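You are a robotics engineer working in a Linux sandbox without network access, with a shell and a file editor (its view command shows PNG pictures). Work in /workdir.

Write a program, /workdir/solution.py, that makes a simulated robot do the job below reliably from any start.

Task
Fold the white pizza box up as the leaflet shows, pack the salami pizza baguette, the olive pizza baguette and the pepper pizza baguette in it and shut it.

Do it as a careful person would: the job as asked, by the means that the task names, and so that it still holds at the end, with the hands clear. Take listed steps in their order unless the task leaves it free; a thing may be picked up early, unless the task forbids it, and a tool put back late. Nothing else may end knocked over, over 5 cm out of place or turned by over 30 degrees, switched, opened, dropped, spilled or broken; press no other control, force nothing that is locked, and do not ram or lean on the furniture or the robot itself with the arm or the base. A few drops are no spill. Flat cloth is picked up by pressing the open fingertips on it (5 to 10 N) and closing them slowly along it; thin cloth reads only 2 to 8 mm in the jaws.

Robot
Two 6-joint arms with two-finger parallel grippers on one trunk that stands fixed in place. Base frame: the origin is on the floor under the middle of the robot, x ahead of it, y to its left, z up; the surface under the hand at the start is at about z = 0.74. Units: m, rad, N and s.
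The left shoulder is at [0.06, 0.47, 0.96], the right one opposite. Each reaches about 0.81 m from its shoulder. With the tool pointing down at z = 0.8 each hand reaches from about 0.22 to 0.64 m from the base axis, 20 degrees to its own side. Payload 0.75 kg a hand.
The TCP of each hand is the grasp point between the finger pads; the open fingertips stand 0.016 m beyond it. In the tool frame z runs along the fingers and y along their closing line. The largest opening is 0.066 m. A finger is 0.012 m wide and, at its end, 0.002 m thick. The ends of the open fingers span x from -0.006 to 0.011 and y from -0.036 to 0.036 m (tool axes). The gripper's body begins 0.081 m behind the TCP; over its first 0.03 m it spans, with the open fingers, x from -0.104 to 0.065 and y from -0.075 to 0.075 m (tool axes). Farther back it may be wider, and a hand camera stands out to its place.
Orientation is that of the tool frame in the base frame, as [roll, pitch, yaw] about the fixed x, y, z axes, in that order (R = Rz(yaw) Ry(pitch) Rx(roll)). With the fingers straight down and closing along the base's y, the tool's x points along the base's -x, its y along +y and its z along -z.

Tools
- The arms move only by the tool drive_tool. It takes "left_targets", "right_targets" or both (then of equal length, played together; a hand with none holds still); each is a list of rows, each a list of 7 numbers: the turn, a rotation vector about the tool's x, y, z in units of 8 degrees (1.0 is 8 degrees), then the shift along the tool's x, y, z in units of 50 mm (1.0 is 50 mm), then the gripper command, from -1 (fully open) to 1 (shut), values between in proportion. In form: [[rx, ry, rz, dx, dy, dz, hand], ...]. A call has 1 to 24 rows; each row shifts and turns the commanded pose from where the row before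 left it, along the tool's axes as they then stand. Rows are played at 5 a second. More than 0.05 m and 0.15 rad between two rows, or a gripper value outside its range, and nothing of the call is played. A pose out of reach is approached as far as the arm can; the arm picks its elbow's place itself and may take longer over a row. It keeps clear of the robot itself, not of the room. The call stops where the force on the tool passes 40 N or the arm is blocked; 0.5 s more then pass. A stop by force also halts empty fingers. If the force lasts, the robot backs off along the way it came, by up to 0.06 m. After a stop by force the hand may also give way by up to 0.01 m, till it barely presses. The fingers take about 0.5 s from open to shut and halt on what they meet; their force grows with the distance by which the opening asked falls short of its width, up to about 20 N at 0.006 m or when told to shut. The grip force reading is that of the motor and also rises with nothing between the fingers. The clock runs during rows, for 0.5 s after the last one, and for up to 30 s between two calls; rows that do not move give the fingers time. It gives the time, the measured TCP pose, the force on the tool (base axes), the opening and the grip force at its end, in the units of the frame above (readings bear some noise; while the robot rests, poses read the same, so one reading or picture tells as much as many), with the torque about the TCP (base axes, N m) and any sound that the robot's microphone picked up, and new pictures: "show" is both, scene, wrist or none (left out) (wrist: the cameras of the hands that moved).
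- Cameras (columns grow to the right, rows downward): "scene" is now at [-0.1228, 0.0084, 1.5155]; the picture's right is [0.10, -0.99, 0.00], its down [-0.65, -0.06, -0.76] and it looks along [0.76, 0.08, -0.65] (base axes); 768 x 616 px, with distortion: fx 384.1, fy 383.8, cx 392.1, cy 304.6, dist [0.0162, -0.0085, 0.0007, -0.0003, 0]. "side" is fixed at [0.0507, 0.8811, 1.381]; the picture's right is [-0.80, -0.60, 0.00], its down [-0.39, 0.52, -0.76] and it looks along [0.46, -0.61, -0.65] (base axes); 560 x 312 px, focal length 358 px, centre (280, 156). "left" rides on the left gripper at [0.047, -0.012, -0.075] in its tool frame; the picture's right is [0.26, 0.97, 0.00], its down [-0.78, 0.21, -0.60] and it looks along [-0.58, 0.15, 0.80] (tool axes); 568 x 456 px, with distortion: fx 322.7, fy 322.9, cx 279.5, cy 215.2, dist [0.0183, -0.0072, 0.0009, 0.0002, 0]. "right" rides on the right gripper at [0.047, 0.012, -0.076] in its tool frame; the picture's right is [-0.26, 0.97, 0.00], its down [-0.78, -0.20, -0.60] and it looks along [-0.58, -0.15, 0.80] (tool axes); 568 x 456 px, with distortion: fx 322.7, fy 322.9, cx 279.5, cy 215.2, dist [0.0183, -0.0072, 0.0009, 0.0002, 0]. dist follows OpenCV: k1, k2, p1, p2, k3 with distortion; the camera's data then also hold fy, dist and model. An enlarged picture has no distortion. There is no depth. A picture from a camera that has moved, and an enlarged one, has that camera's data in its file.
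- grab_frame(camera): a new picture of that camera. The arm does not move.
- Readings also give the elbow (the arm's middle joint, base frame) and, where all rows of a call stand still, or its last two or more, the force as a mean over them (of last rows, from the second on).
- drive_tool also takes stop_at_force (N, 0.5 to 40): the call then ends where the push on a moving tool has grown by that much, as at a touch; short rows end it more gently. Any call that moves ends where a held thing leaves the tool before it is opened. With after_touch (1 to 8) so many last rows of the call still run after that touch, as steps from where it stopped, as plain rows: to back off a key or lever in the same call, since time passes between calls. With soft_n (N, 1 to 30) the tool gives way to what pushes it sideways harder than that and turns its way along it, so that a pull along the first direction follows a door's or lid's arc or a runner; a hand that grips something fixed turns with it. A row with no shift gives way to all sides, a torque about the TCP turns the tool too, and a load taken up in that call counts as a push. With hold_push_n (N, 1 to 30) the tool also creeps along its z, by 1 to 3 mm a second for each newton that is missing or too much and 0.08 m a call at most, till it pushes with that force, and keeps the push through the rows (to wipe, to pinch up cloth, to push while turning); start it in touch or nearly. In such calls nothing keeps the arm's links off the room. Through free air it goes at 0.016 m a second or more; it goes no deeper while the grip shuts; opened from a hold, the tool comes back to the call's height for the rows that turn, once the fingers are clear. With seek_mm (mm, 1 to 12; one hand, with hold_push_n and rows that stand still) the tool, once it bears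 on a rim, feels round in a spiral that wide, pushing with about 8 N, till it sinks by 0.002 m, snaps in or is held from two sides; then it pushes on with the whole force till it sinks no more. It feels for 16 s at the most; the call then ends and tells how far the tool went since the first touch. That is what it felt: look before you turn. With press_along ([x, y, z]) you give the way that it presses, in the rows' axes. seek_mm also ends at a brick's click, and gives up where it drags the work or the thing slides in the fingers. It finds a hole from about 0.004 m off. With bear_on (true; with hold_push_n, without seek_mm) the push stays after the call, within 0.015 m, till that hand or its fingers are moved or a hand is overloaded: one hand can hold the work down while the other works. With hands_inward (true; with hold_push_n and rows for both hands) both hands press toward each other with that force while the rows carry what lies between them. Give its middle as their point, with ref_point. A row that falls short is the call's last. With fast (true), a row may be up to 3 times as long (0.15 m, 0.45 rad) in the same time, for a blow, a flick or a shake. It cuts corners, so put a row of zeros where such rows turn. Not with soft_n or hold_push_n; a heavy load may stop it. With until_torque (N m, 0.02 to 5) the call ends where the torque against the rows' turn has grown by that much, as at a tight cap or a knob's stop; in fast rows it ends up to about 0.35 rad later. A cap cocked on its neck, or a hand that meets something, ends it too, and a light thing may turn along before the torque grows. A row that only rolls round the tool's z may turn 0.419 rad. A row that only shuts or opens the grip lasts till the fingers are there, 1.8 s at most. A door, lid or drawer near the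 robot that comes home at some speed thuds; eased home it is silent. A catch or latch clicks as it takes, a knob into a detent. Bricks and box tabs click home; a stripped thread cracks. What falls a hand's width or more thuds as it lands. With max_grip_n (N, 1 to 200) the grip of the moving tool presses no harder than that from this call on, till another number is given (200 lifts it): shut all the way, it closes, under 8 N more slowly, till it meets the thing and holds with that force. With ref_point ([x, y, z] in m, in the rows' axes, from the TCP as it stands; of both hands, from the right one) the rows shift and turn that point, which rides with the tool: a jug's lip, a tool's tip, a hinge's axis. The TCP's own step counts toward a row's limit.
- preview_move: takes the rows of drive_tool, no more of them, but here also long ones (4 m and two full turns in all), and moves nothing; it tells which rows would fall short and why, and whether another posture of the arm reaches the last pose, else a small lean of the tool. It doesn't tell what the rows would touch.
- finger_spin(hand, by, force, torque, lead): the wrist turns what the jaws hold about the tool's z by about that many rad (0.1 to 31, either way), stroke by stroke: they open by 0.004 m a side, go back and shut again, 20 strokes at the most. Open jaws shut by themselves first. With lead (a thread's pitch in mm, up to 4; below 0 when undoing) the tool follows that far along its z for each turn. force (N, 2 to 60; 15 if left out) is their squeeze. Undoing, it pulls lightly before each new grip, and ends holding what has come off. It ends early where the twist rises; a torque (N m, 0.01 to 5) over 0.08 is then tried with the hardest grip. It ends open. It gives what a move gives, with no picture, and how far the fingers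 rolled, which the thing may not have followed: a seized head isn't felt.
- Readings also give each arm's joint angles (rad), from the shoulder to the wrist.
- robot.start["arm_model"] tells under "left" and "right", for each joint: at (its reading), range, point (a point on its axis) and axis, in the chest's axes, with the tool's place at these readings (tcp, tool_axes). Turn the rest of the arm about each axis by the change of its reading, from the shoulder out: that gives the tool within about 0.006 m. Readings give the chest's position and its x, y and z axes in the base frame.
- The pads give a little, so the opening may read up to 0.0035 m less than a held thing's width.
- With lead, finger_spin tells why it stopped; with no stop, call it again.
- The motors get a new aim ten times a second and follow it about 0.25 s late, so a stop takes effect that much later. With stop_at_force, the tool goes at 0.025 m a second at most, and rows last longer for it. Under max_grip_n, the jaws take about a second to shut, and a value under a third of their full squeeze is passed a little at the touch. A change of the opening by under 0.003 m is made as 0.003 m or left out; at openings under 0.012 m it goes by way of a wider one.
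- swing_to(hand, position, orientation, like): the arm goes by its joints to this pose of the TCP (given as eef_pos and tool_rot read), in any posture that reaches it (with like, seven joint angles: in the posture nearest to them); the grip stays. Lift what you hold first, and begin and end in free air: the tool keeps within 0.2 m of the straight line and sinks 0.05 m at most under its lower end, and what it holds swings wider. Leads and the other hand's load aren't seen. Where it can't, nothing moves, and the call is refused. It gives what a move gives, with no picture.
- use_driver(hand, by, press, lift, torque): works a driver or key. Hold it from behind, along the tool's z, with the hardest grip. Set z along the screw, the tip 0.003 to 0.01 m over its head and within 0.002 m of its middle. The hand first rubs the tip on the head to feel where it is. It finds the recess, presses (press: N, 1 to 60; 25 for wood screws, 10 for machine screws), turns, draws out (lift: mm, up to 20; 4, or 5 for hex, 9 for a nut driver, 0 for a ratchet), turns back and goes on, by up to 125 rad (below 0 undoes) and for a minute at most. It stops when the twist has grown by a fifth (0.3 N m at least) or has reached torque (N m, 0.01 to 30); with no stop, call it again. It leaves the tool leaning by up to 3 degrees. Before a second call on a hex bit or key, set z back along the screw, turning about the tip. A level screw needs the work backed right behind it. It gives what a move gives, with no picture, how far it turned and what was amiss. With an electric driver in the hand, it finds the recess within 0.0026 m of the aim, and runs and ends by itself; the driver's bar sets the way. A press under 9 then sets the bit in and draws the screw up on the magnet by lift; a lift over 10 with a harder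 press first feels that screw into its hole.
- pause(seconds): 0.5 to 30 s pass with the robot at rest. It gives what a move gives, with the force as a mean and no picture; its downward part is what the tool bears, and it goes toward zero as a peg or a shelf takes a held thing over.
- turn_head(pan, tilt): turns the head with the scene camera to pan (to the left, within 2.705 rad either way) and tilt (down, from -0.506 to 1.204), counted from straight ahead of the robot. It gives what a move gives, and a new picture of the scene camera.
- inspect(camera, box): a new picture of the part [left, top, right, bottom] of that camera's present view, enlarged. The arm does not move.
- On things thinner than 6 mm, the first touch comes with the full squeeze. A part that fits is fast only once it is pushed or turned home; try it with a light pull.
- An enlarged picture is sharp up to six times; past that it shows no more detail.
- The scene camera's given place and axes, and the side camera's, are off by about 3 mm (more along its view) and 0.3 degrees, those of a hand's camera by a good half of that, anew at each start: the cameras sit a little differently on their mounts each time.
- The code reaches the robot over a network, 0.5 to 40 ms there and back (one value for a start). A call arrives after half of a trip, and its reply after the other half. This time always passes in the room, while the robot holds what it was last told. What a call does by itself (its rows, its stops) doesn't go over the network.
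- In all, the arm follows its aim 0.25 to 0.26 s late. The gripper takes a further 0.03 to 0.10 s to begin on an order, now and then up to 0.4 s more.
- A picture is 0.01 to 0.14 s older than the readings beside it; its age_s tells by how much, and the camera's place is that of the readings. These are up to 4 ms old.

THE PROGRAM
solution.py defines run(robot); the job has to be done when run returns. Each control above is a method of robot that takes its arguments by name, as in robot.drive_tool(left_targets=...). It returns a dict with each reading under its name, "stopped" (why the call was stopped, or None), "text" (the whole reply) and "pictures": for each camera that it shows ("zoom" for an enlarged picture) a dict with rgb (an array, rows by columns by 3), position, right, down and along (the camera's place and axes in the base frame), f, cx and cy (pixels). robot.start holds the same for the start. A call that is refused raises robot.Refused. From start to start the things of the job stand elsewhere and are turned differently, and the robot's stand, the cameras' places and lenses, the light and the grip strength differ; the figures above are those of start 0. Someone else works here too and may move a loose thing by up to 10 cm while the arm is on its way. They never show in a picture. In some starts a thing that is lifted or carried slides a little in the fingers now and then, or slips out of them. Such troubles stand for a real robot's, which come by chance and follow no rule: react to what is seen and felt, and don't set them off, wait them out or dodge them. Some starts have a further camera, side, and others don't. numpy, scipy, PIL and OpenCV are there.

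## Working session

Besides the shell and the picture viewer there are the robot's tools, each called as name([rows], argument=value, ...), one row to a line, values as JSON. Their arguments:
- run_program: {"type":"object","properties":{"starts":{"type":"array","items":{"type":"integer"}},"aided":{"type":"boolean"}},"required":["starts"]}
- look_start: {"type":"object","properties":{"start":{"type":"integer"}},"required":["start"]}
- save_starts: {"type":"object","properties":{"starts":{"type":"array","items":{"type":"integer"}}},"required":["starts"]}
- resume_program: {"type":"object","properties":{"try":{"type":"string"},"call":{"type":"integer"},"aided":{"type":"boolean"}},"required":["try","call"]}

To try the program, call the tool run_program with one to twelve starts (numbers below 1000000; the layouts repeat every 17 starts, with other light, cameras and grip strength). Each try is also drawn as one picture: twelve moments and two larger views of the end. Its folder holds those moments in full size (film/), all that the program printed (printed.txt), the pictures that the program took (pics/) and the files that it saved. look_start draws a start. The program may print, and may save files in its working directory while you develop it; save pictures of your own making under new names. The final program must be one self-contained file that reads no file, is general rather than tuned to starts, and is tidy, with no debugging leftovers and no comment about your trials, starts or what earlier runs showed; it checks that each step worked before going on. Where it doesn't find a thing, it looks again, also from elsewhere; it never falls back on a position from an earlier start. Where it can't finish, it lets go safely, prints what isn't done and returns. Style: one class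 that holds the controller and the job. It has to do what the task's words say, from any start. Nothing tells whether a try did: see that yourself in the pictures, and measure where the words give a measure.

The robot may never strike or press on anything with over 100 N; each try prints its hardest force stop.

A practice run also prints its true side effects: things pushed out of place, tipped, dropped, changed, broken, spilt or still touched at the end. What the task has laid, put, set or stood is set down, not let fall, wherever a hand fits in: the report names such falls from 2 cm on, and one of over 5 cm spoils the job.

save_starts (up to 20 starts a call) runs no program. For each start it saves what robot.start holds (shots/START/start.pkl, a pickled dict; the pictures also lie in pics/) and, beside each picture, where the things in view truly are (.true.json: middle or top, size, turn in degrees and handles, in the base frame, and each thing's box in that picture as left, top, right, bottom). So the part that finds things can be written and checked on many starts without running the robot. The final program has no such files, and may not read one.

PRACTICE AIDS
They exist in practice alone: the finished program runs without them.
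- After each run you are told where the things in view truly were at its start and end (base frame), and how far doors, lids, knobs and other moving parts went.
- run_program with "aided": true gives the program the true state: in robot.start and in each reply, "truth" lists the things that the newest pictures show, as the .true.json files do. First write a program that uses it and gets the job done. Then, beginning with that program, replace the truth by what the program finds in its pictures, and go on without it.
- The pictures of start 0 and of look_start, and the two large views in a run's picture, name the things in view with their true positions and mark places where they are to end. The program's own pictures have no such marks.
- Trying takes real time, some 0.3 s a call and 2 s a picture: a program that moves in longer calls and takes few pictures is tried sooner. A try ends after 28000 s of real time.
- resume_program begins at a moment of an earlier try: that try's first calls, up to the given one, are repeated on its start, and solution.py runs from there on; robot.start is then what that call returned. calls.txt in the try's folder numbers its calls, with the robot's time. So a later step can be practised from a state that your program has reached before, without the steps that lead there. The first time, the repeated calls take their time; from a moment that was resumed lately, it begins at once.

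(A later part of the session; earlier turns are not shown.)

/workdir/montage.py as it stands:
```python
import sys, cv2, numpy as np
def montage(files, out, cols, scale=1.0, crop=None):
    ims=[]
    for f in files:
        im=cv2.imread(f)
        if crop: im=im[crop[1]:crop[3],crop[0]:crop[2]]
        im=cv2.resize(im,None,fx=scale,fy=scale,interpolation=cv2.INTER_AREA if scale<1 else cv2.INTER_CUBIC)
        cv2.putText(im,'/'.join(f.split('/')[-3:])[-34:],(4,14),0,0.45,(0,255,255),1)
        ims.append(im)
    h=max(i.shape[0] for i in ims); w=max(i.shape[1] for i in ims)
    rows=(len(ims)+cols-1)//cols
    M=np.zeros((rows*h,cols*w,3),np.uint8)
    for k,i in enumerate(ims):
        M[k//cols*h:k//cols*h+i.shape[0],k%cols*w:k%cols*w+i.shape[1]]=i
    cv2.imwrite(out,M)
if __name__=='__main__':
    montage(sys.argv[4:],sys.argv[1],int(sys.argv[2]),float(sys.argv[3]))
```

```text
truly, at the start (base frame, m): white pizza box middle [0.463, 0.219, 0.741], turned -2.0 degrees; salami pizza baguette middle [0.573, -0.129, 0.754], turned 90.0 degrees; white pizza box inside top [0.463, 0.221, 0.743], turned -2.0 degrees; olive pizza baguette middle [0.493, -0.123, 0.754], turned 88.0 degrees; pepper pizza baguette middle [0.413, -0.117, 0.754], turned 86.0 degrees; white pizza box left side middle [0.332, 0.224, 0.741], turned to 0.0 degrees (shut 90.0, open 0.0); white pizza box left back ear middle [0.337, 0.354, 0.741], turned to 0.0 degrees (shut 90.0, open 0.0); white pizza box left front ear middle [0.328, 0.091, 0.741], turned to -0.0 degrees (shut 90.0, open 0.0); white pizza box back wall middle [0.468, 0.35, 0.741], turned to -0.0 degrees (shut 90.0, open 0.0); white pizza box front wall middle [0.458, 0.088, 0.741], turned to -0.0 degrees (shut 90.0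, open 0.0); white pizza box wall top middle [0.458, 0.06, 0.741], turned to -0.0 degrees (shut 90.0, open 0.0); white pizza box inner wall middle [0.457, 0.033, 0.741], turned to 0.0 degrees (shut 90.0, open 0.0); white pizza box right side middle [0.594, 0.214, 0.741], turned to 0.0 degrees (shut 90.0, open 0.0); white pizza box left lid wing middle [0.351, 0.484, 0.741], turned to 0.0 degrees (shut 90.0, open 0.0); baking tray middle [0.493, -0.123, 0.746], turned 88.0 degrees; white pizza box right back ear middle [0.599, 0.345, 0.741], turned to 0.0 degrees (shut 90.0, open 0.0)
truly, at the end (base frame, m): white pizza box middle [0.419, 0.17, 0.741], turned -1.0 degrees; salami pizza baguette middle [0.48, 0.171, 0.753], turned 91.0 degrees; white pizza box inside top [0.419, 0.171, 0.743], turned -1.0 degrees; olive pizza baguette middle [0.354, 0.171, 0.753], turned 89.0 degrees; pepper pizza baguette middle [0.415, 0.168, 0.753], turned 89.0 degrees; blue t-shirt middle [0.49, -0.395, 0.779], its own corners (two of the hem, then the upper outer ends) [[0.409, -0.39, 0.746], [0.485, -0.372, 0.745], [0.507, -0.493, 0.745], [0.429, -0.322, 0.747]], the middle of its top edge [0.582, -0.448, 0.746], 17% lying open; white tub middle [0.481, -0.405, 0.777], turned -90.0 degrees; green shorts middle [0.476, 0.868, 0.777], its own corners (two of the hem, then the upper outer ends) [[0.424, 0.876, 0.745], [0.429, 0.759, 0.745], [0.538, 0.745, 0.747], [0.564, 0.894, 0.747]], the middle of its top edge [0.493, 0.79, 0.745], 18% lying open; red tub middle [0.476, 0.858, 0.777], turned -90.0 degrees; white pizza box left back ear middle [0.342, 0.274, 0.766], turned to 90.7 degrees (shut 90.0, open 0.0)
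truly, parts that move: white pizza box left side turns from 90 (shut) to 0 (open) degrees: 0 at the start, 0 to 141.3 on the way, 89.4 at the end; white pizza box left back ear turns from 90 (shut) to 0 (open) degrees: 0 at the start, -11.6 to 150.7 on the way, 90.7 at the end; white pizza box left front ear turns from 90 (shut) to 0 (open) degrees: -0 at the start, -11.3 to 150.5 on the way, 89.6 at the end; white pizza box back wall turns from 90 (shut) to 0 (open) degrees: -0 at the start, -0.7 to 90.5 on the way, 90.5 at the end; white pizza box front wall turns from 90 (shut) to 0 (open) degrees: -0 at the start, -0.2 to 90.6 on the way, 89.4 at the end; white pizza box wall top turns from 90 (shut) to 0 (open) degrees: -0 at the start, -0.1 to 97.4 on the way, 88 at the end; white pizza box inner wall turns from 90 (shut) to 0 (open) degrees: 0 at the start, 0 to 109.4 on the way, 91.2 at the end; white pizza box right side turns from 90 (shut) to 0 (open) degrees: 0 at the start, 0 to 143.2 on the way, 89.4 at the end
The box is folded, packed and shut.

start 335: the program ran to its end; ended at 1526 s after 585 calls; force stops 0; side effects: none; picture: runs/096_start335/film.png
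truly, at the start (base frame, m): white pizza box middle [0.452, 0.034, 0.741], turned -3.0 degrees; salami pizza baguette middle [0.438, -0.314, 0.754], turned -82.0 degrees; white pizza box inside top [0.452, 0.035, 0.743], turned -3.0 degrees; olive pizza baguette middle [0.518, -0.308, 0.754], turned -84.0 degrees; pepper pizza baguette middle [0.598, -0.303, 0.754], turned -86.0 degrees; white pizza box left side middle [0.321, 0.041, 0.741], turned to 0.0 degrees (shut 90.0, open 0.0); white pizza box left back ear middle [0.328, 0.171, 0.741], turned to 0.0 degrees (shut 90.0, open 0.0); white pizza box left front ear middle [0.314, -0.092, 0.741], turned to -0.0 degrees (shut 90.0, open 0.0); white pizza box back wall middle [0.459, 0.165, 0.741], turned to -0.0 degrees (shut 90.0, open 0.0); white pizza box inner wall middle [0.442, -0.153, 0.741], turned to 0.0 degrees (shut 90.0, open 0.0); white pizza box front wall middle [0.445, -0.098, 0.741], turned to -0.0 degrees (shut 90.0, open 0.0); white pizza box wall top middle [0.443, -0.125, 0.741], turned to -0.0 degrees (shut 90.0, open 0.0); baking tray middle [0.518, -0.308, 0.746], turned -84.0 degrees; white pizza box left lid wing middle [0.345, 0.3, 0.741], turned to 0.0 degrees (shut 90.0, open 0.0); white pizza box right side middle [0.583, 0.026, 0.741], turned to 0.0 degrees (shut 90.0, open 0.0); white pizza box lid middle [0.466, 0.29, 0.741], turned to 0.0 degrees (shut 90.0, open 0.0)
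truly, at the end (base frame, m): white pizza box middle [0.422, -0.012, 0.741], turned -3.0 degrees; salami pizza baguette middle [0.484, -0.018, 0.753], turned -94.0 degrees; white pizza box inside top [0.422, -0.01, 0.743], turned -3.0 degrees; olive pizza baguette middle [0.357, -0.008, 0.753], turned -94.0 degrees; pepper pizza baguette middle [0.42, -0.01, 0.753], turned -94.0 degrees; green shorts middle [0.476, 0.668, 0.777], its own corners (two of the hem, then the upper outer ends) [[0.424, 0.676, 0.745], [0.429, 0.559, 0.745], [0.538, 0.545, 0.747], [0.565, 0.694, 0.747]], the middle of its top edge [0.493, 0.59, 0.745], 18% lying open; blue t-shirt middle [0.49, -0.595, 0.779], its own corners (two of the hem, then the upper outer ends) [[0.41, -0.59, 0.746], [0.485, -0.572, 0.745], [0.507, -0.693, 0.745], [0.429, -0.522, 0.747]], the middle of its top edge [0.582, -0.648, 0.746], 17% lying open; red tub middle [0.476, 0.658, 0.777], turned -90.0 degrees; white tub middle [0.481, -0.605, 0.777], turned -90.0 degrees
truly, parts that move: white pizza box left side turns from 90 (shut) to 0 (open) degrees: 0 at the start, 0 to 141.2 on the way, 89.4 at the end; white pizza box left back ear turns from 90 (shut) to 0 (open) degrees: 0 at the start, -11.5 to 150.9 on the way, 92.3 at the end; white pizza box left front ear turns from 90 (shut) to 0 (open) degrees: -0 at the start, -11.2 to 133.8 on the way, 89.6 at the end; white pizza box back wall turns from 90 (shut) to 0 (open) degrees: -0 at the start, -0.5 to 90.6 on the way, 90.5 at the end; white pizza box inner wall turns from 90 (shut) to 0 (open) degrees: 0 at the start, 0 to 107.8 on the way, 90.3 at the end; white pizza box front wall turns from 90 (shut) to 0 (open) degrees: -0 at the start, -0.8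 to 90.6 on the way, 89.4 at the end; white pizza box wall top turns from 90 (shut) to 0 (open) degrees: -0 at the start, -0.1 to 97.3 on the way, 88.8 at the end; white pizza box left lid wing turns from 90 (shut) to 0 (open) degrees: 0 at the start, -0.1 to 146.4 on the way, 87.9 at the end
The box is folded, packed and shut.

start 337: the program ran to its end; ended at 1524 s after 589 calls; force stops 0; side effects: none; picture: runs/096_start337/film.png
truly, at the start (base frame, m): white pizza box middle [0.447, 0.131, 0.741], turned -8.0 degrees; salami pizza baguette middle [0.441, -0.216, 0.754], turned -86.0 degrees; white pizza box inside top [0.448, 0.133, 0.743], turned -8.0 degrees; olive pizza baguette middle [0.521, -0.216, 0.754], turned -88.0 degrees; pepper pizza baguette middle [0.601, -0.216, 0.754], turned -90.0 degrees; white pizza box left side middle [0.318, 0.15, 0.741], turned to 0.0 degrees (shut 90.0, open 0.0); white pizza box left front ear middle [0.298, 0.019, 0.741], turned to -0.0 degrees (shut 90.0, open 0.0); white pizza box left back ear middle [0.337, 0.28, 0.741], turned to 0.0 degrees (shut 90.0, open 0.0); white pizza box front wall middle [0.428, 0.001, 0.741], turned to -0.0 degrees (shut 90.0, open 0.0); white pizza box wall top middle [0.424, -0.026, 0.741], turned to -0.0 degrees (shut 90.0, open 0.0); white pizza box back wall middle [0.467, 0.261, 0.741], turned to -0.0 degrees (shut 90.0, open 0.0); white pizza box inner wall middle [0.42, -0.053, 0.741], turned to 0.0 degrees (shut 90.0, open 0.0); baking tray middle [0.521, -0.216, 0.746], turned -88.0 degrees; white pizza box right side middle [0.577, 0.112, 0.741], turned to 0.0 degrees (shut 90.0, open 0.0); white pizza box right front ear middle [0.557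, -0.019, 0.741], turned to -0.0 degrees (shut 90.0, open 0.0); white pizza box left lid wing middle [0.366, 0.407, 0.741], turned to 0.0 degrees (shut 90.0, open 0.0)
truly, at the end (base frame, m): white pizza box middle [0.42, 0.096, 0.741], turned -2.0 degrees; salami pizza baguette middle [0.485, 0.098, 0.753], turned -86.0 degrees; white pizza box inside top [0.42, 0.098, 0.743], turned -2.0 degrees; olive pizza baguette middle [0.349, 0.105, 0.753], turned -97.0 degrees; pepper pizza baguette middle [0.423, 0.094, 0.753], turned -93.0 degrees; blue t-shirt middle [0.49, -0.495, 0.779], its own corners (two of the hem, then the upper outer ends) [[0.409, -0.49, 0.746], [0.485, -0.472, 0.745], [0.506, -0.593, 0.745], [0.429, -0.422, 0.747]], the middle of its top edge [0.582, -0.548, 0.746], 17% lying open; white tub middle [0.481, -0.505, 0.777], turned -90.0 degrees; green shorts middle [0.477, 0.77, 0.777], its own corners (two of the hem, then the upper outer ends) [[0.425, 0.779, 0.745], [0.429, 0.661, 0.745], [0.538, 0.647, 0.747], [0.565, 0.796, 0.747]], the middle of its top edge [0.493, 0.692, 0.745], 18% lying open; red tub middle [0.476, 0.761, 0.777], turned -90.0 degrees
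truly, parts that move: white pizza box left side turns from 90 (shut) to 0 (open) degrees: 0 at the start, 0 to 141.7 on the way, 89.4 at the end; white pizza box left front ear turns from 90 (shut) to 0 (open) degrees: -0 at the start, -12.2 to 139.1 on the way, 89.6 at the end; white pizza box left back ear turns from 90 (shut) to 0 (open) degrees: 0 at the start, -12.5 to 150.4 on the way, 90 at the end; white pizza box front wall turns from 90 (shut) to 0 (open) degrees: -0 at the start, -0.7 to 90.6 on the way, 89.4 at the end; white pizza box wall top turns from 90 (shut) to 0 (open) degrees: -0 at the start, -0.2 to 97.5 on the way, 91.9 at the end; white pizza box back wall turns from 90 (shut) to 0 (open) degrees: -0 at the start, -0.4 to 90.5 on the way, 90.5 at the end; white pizza box inner wall turns from 90 (shut) to 0 (open) degrees: 0 at the start, 0 to 110.3 on the way, 87.3 at the end; white pizza box right side turns from 90 (shut) to 0 (open) degrees: 0 at the start, 0 to 143.4 on the way, 89.4 at the end
The box is folded, packed and shut.
```

```bash
cd /workdir && cmp job_ctx21b.py solution.py && echo same && cat ends.sh && bash ends.sh 096 && ls -la m1.png && python3 -m py_compile solution.py && wc -l solution.py
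```

```text
same
fs=""; for r in runs/$1_start*; do f=$(ls $r/pics | grep 'zoom.png' | sort -n | tail -1); fs="$fs $r/pics/$f"; done; echo $fs; python3 montage.py m1.png 4 0.52 $fs
runs/096_start317/pics/649_zoom.png runs/096_start318/pics/676_zoom.png runs/096_start323/pics/711_zoom.png runs/096_start324/pics/684_zoom.png runs/096_start325/pics/726_zoom.png runs/096_start326/pics/748_zoom.png runs/096_start331/pics/725_zoom.png runs/096_start332/pics/687_zoom.png runs/096_start333/pics/678_zoom.png runs/096_start334/pics/673_zoom.png runs/096_start335/pics/644_zoom.png runs/096_start337/pics/649_zoom.png
-rw-r--r-- 1 agent agent 2224020 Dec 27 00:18 m1.png
1767 solution.py
```

View /workdir/m1.png

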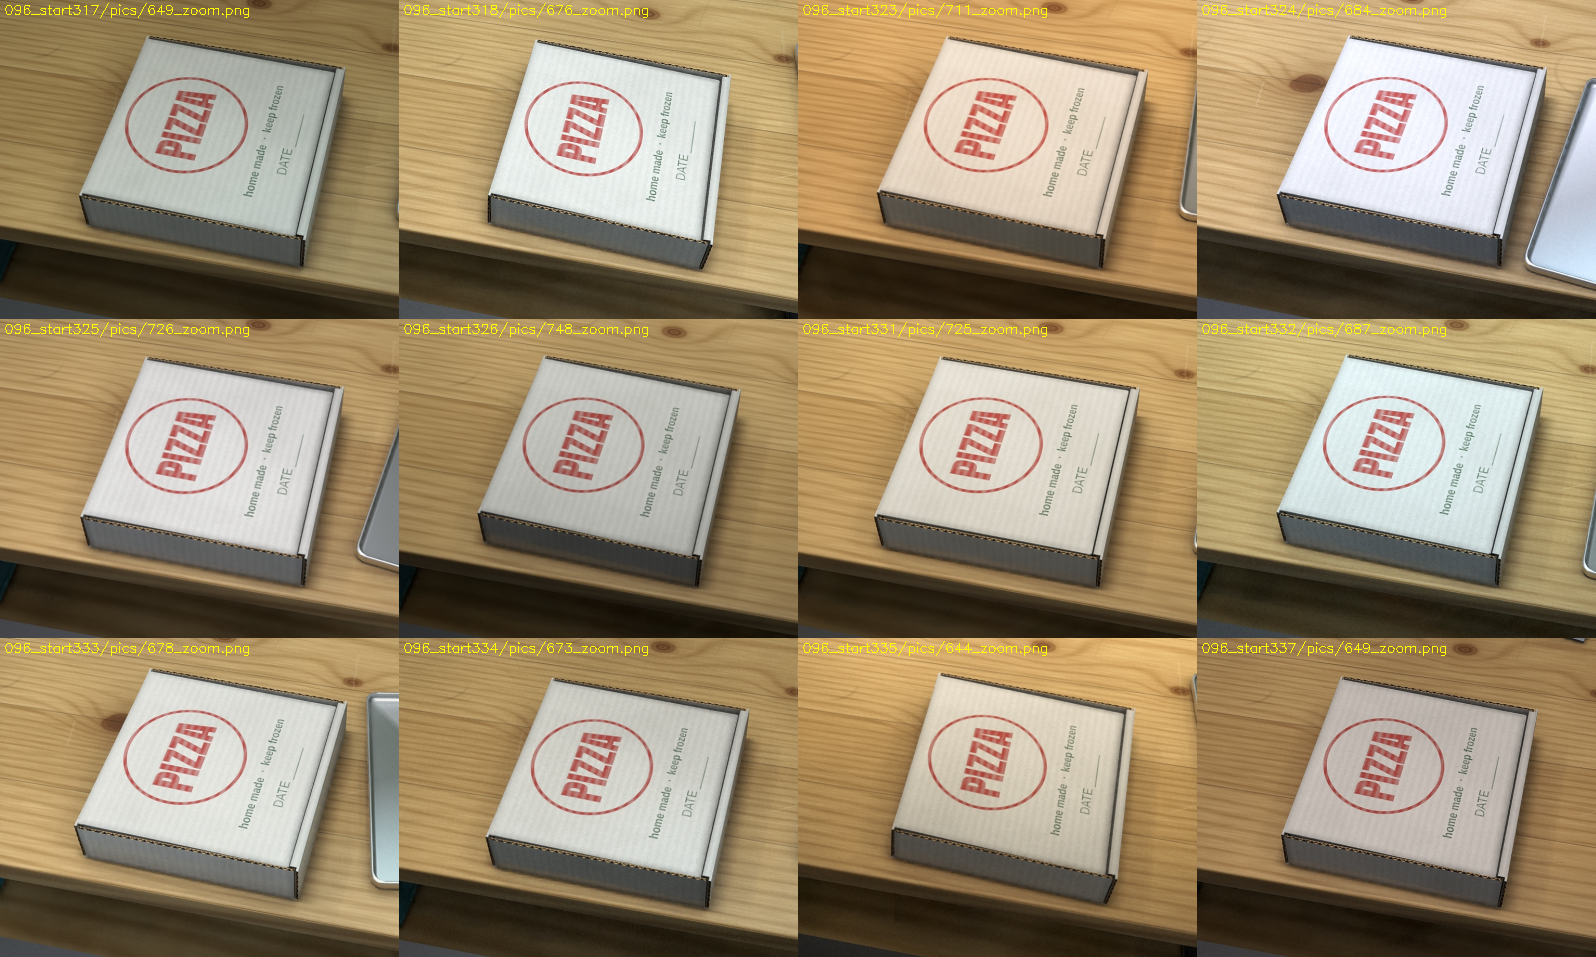

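```bash
cd /workdir && ls runs/096_start317 && ls runs/096_start317/pics | grep zoom | sort -n | tail -20 && tail -40 runs/096_start317/printed.txt; grep -n '#' solution.py | head -60; grep -n -i -E 'open\(|pickle|truth|imwrite|\.save|start [0-9]|trial' solution.py
```

```text
calls.txt
film
film.png
pics
printed.txt
solution.py
567_zoom.json
567_zoom.png
577_zoom.json
577_zoom.png
578_zoom.json
578_zoom.png
579_zoom.json
579_zoom.png
593_zoom.json
593_zoom.png
596_zoom.json
596_zoom.png
603_zoom.json
603_zoom.png
607_zoom.json
607_zoom.png
609_zoom.json
609_zoom.png
649_zoom.json
649_zoom.png
The box is folded, packed and shut.
83:# The arms.
108:# The room: the middle of the arms' workspace, and heights over the table.
112:# The food. A shape is half its length, half its width and its corners' radius.
167:# The blank, drawn flat. Each panel has a parent, a point on its hinge, its axis and an outline.
257:# The filter's state. JITTER is the error of one picture alone, and BOX is x, y, z and yaw. An arm
258:# has six joint offsets, a shift of its base, and the shift and the turn of its camera's mount.
315:    # ---- Driving the arms ----
601:    # ---- The box as the filter has it ----
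642:    # ---- Seeing ----
977:    # ---- Holding and bending card ----
1012:    # ---- Leaflet, step 2: the side walls ----
1125:    # ---- Step 3: the ears ----
1190:    # ---- Steps 4 to 6: the front wall ----
1280:    # ---- Steps 7 and 8: the lid, its wings and its flap ----
1393:    # ---- Packing ----
1598:    # ---- Step 9: shutting ----
1671:    # ---- The job ----
```

```bash
cd /workdir && for r in runs/096_start*; do echo $r: $(ls $r/pics | grep 'zoom.png' | sort -n | tail -12 | tr '\n' ' '); done; fs=""; for r in runs/096_start*; do f=$(ls $r/pics | grep 'zoom.png' | sort -n | tail -8 | head -1); fs="$fs $r/pics/$f"; done; python3 montage.py m2.png 4 0.52 $fs; for r in runs/096_start*; do echo $r; cat $r/printed.txt; cmp $r/solution.py solution.py; done
```

```text
runs/096_start317: 539_zoom.png 565_zoom.png 567_zoom.png 577_zoom.png 578_zoom.png 579_zoom.png 593_zoom.png 596_zoom.png 603_zoom.png 607_zoom.png 609_zoom.png 649_zoom.png
runs/096_start318: 572_zoom.png 573_zoom.png 576_zoom.png 600_zoom.png 602_zoom.png 612_zoom.png 613_zoom.png 616_zoom.png 625_zoom.png 629_zoom.png 633_zoom.png 676_zoom.png
runs/096_start323: 602_zoom.png 613_zoom.png 614_zoom.png 615_zoom.png 633_zoom.png 636_zoom.png 649_zoom.png 652_zoom.png 662_zoom.png 666_zoom.png 669_zoom.png 711_zoom.png
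runs/096_start324: 564_zoom.png 591_zoom.png 593_zoom.png 603_zoom.png 604_zoom.png 605_zoom.png 622_zoom.png 626_zoom.png 635_zoom.png 639_zoom.png 642_zoom.png 684_zoom.png
runs/096_start325: 624_zoom.png 638_zoom.png 640_zoom.png 650_zoom.png 651_zoom.png 652_zoom.png 668_zoom.png 671_zoom.png 679_zoom.png 683_zoom.png 686_zoom.png 726_zoom.png
runs/096_start326: 630_zoom.png 656_zoom.png 658_zoom.png 669_zoom.png 670_zoom.png 671_zoom.png 688_zoom.png 691_zoom.png 700_zoom.png 704_zoom.png 707_zoom.png 748_zoom.png
runs/096_start331: 612_zoom.png 634_zoom.png 636_zoom.png 646_zoom.png 647_zoom.png 648_zoom.png 667_zoom.png 670_zoom.png 676_zoom.png 680_zoom.png 682_zoom.png 725_zoom.png
runs/096_start332: 567_zoom.png 594_zoom.png 596_zoom.png 606_zoom.png 607_zoom.png 609_zoom.png 626_zoom.png 629_zoom.png 636_zoom.png 640_zoom.png 643_zoom.png 687_zoom.png
runs/096_start333: 573_zoom.png 583_zoom.png 584_zoom.png 585_zoom.png 603_zoom.png 607_zoom.png 618_zoom.png 621_zoom.png 630_zoom.png 634_zoom.png 637_zoom.png 678_zoom.png
runs/096_start334: 585_zoom.png 586_zoom.png 588_zoom.png 597_zoom.png 598_zoom.png 599_zoom.png 616_zoom.png 619_zoom.png 625_zoom.png 630_zoom.png 633_zoom.png 673_zoom.png
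runs/096_start335: 555_zoom.png 577_zoom.png 578_zoom.png 580_zoom.png 589_zoom.png 590_zoom.png 591_zoom.png 595_zoom.png 601_zoom.png 605_zoom.png 608_zoom.png 644_zoom.png
runs/096_start337: 548_zoom.png 549_zoom.png 552_zoom.png 579_zoom.png 581_zoom.png 589_zoom.png 590_zoom.png 593_zoom.png 602_zoom.png 606_zoom.png 610_zoom.png 649_zoom.png
runs/096_start317
The box is folded, packed and shut.
runs/096_start318
Trying to let go of the box: the arm was stopped: out of reach.
Trying to pack the olive baguette: the arm was stopped: stopped in row 7 (right hand): the held thing left the tool; the commanded pose is now the measured one.
The box is folded, packed and shut.
runs/096_start323
The box is folded, packed and shut.
runs/096_start324
The box is folded, packed and shut.
runs/096_start325
The box is folded, packed and shut.
runs/096_start326
Trying to pack the salami baguette: the arm was stopped: stopped in row 7 (left hand): the held thing left the tool; the commanded pose is now the measured one.
The box is folded, packed and shut.
runs/096_start331
The box is folded, packed and shut.
runs/096_start332
The box is folded, packed and shut.
runs/096_start333
The box is folded, packed and shut.
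runs/096_start334
The box is folded, packed and shut.
runs/096_start335
The box is folded, packed and shut.
runs/096_start337
The box is folded, packed and shut.
```

View /workdir/m2.png

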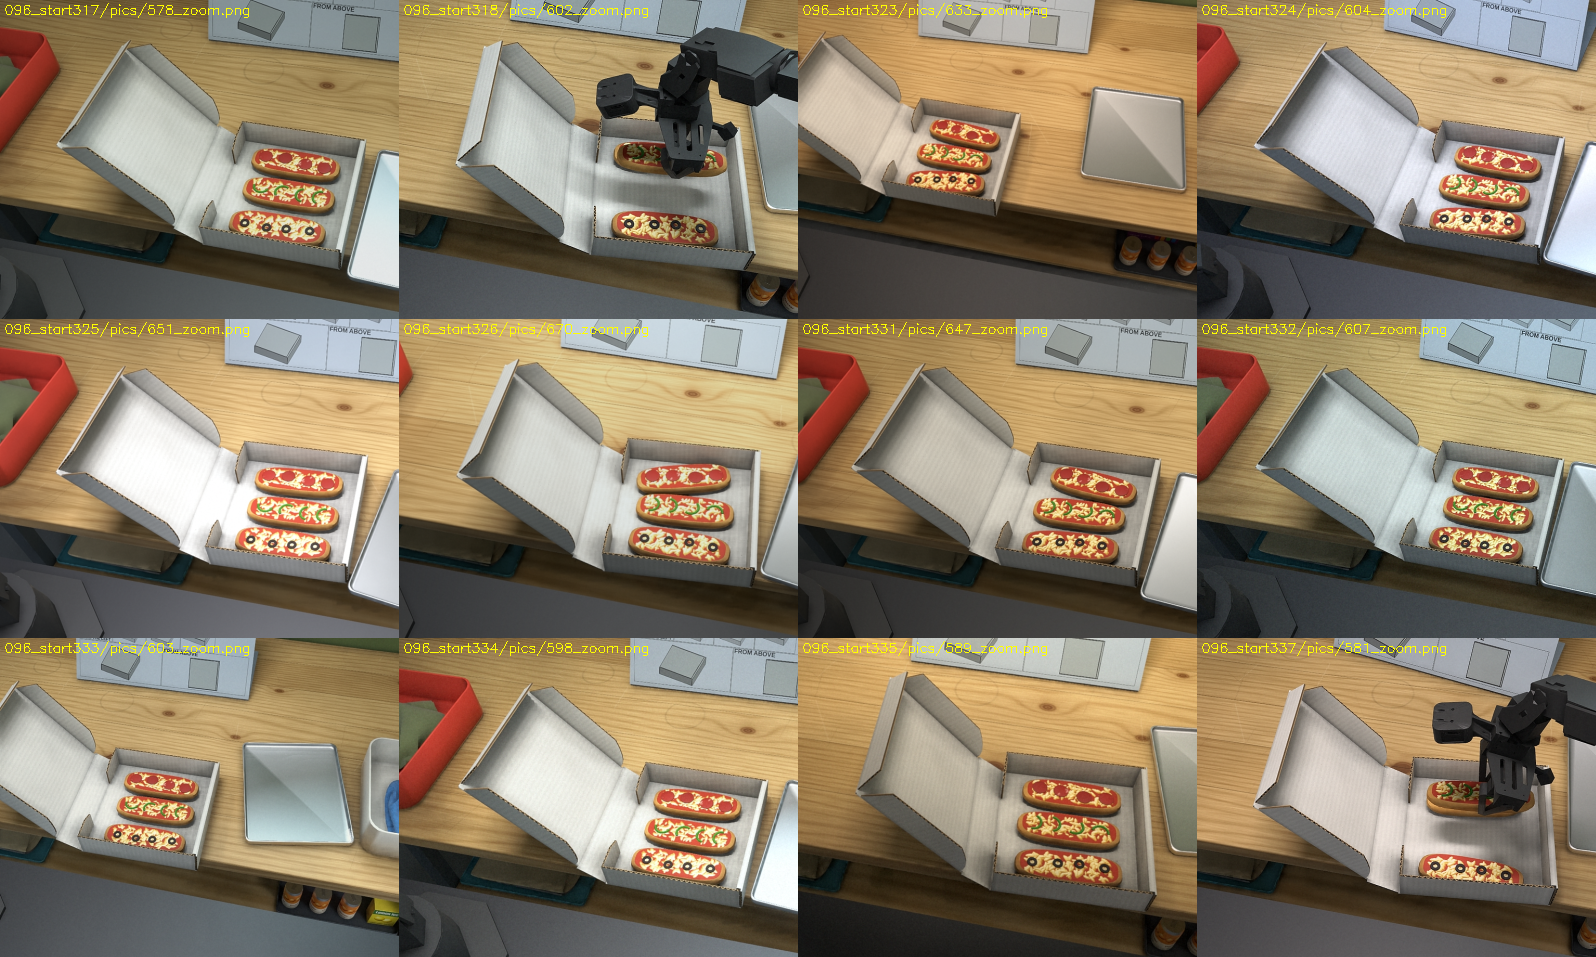

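```bash
cd /workdir && python3 montage.py m3.png 2 0.7 runs/096_start318/pics/612_zoom.png runs/096_start318/pics/613_zoom.png runs/096_start337/pics/589_zoom.png runs/096_start337/pics/590_zoom.png; grep -n -i 'left the tool' runs/096_start318/calls.txt runs/096_start326/calls.txt | cut -c1-300
```

```text
(no output)
```

View /workdir/m3.png

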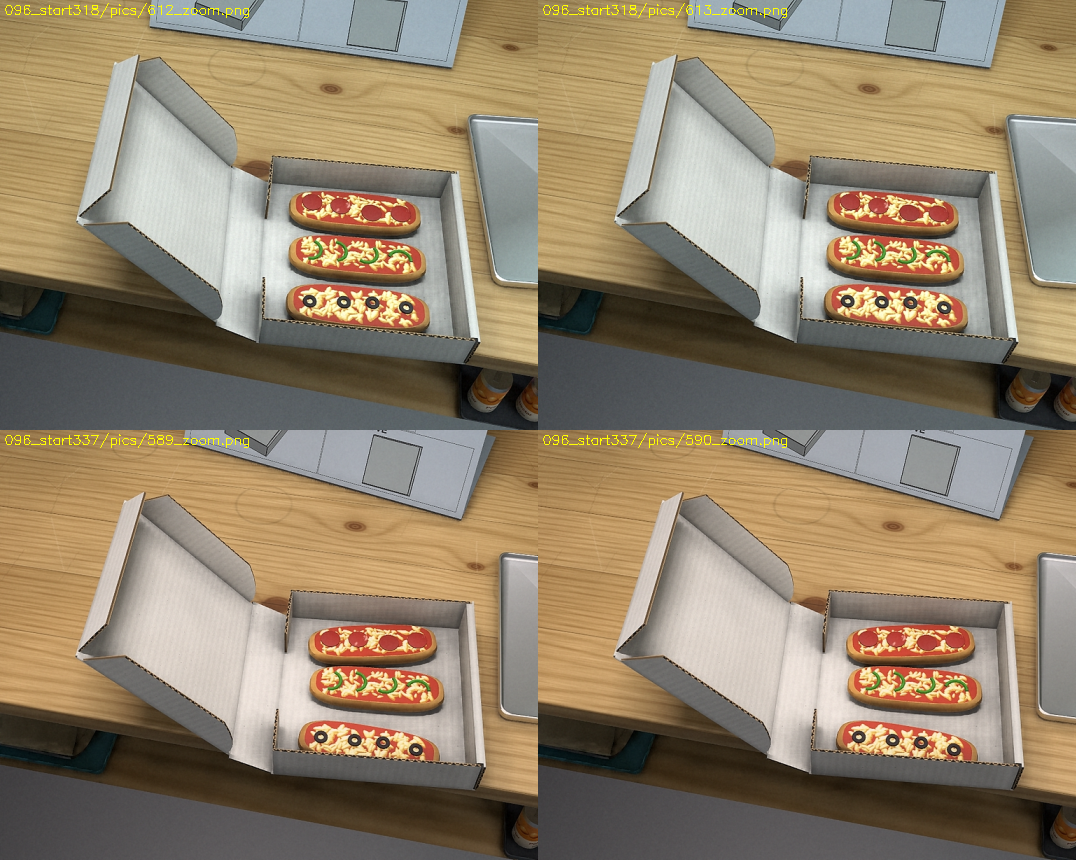

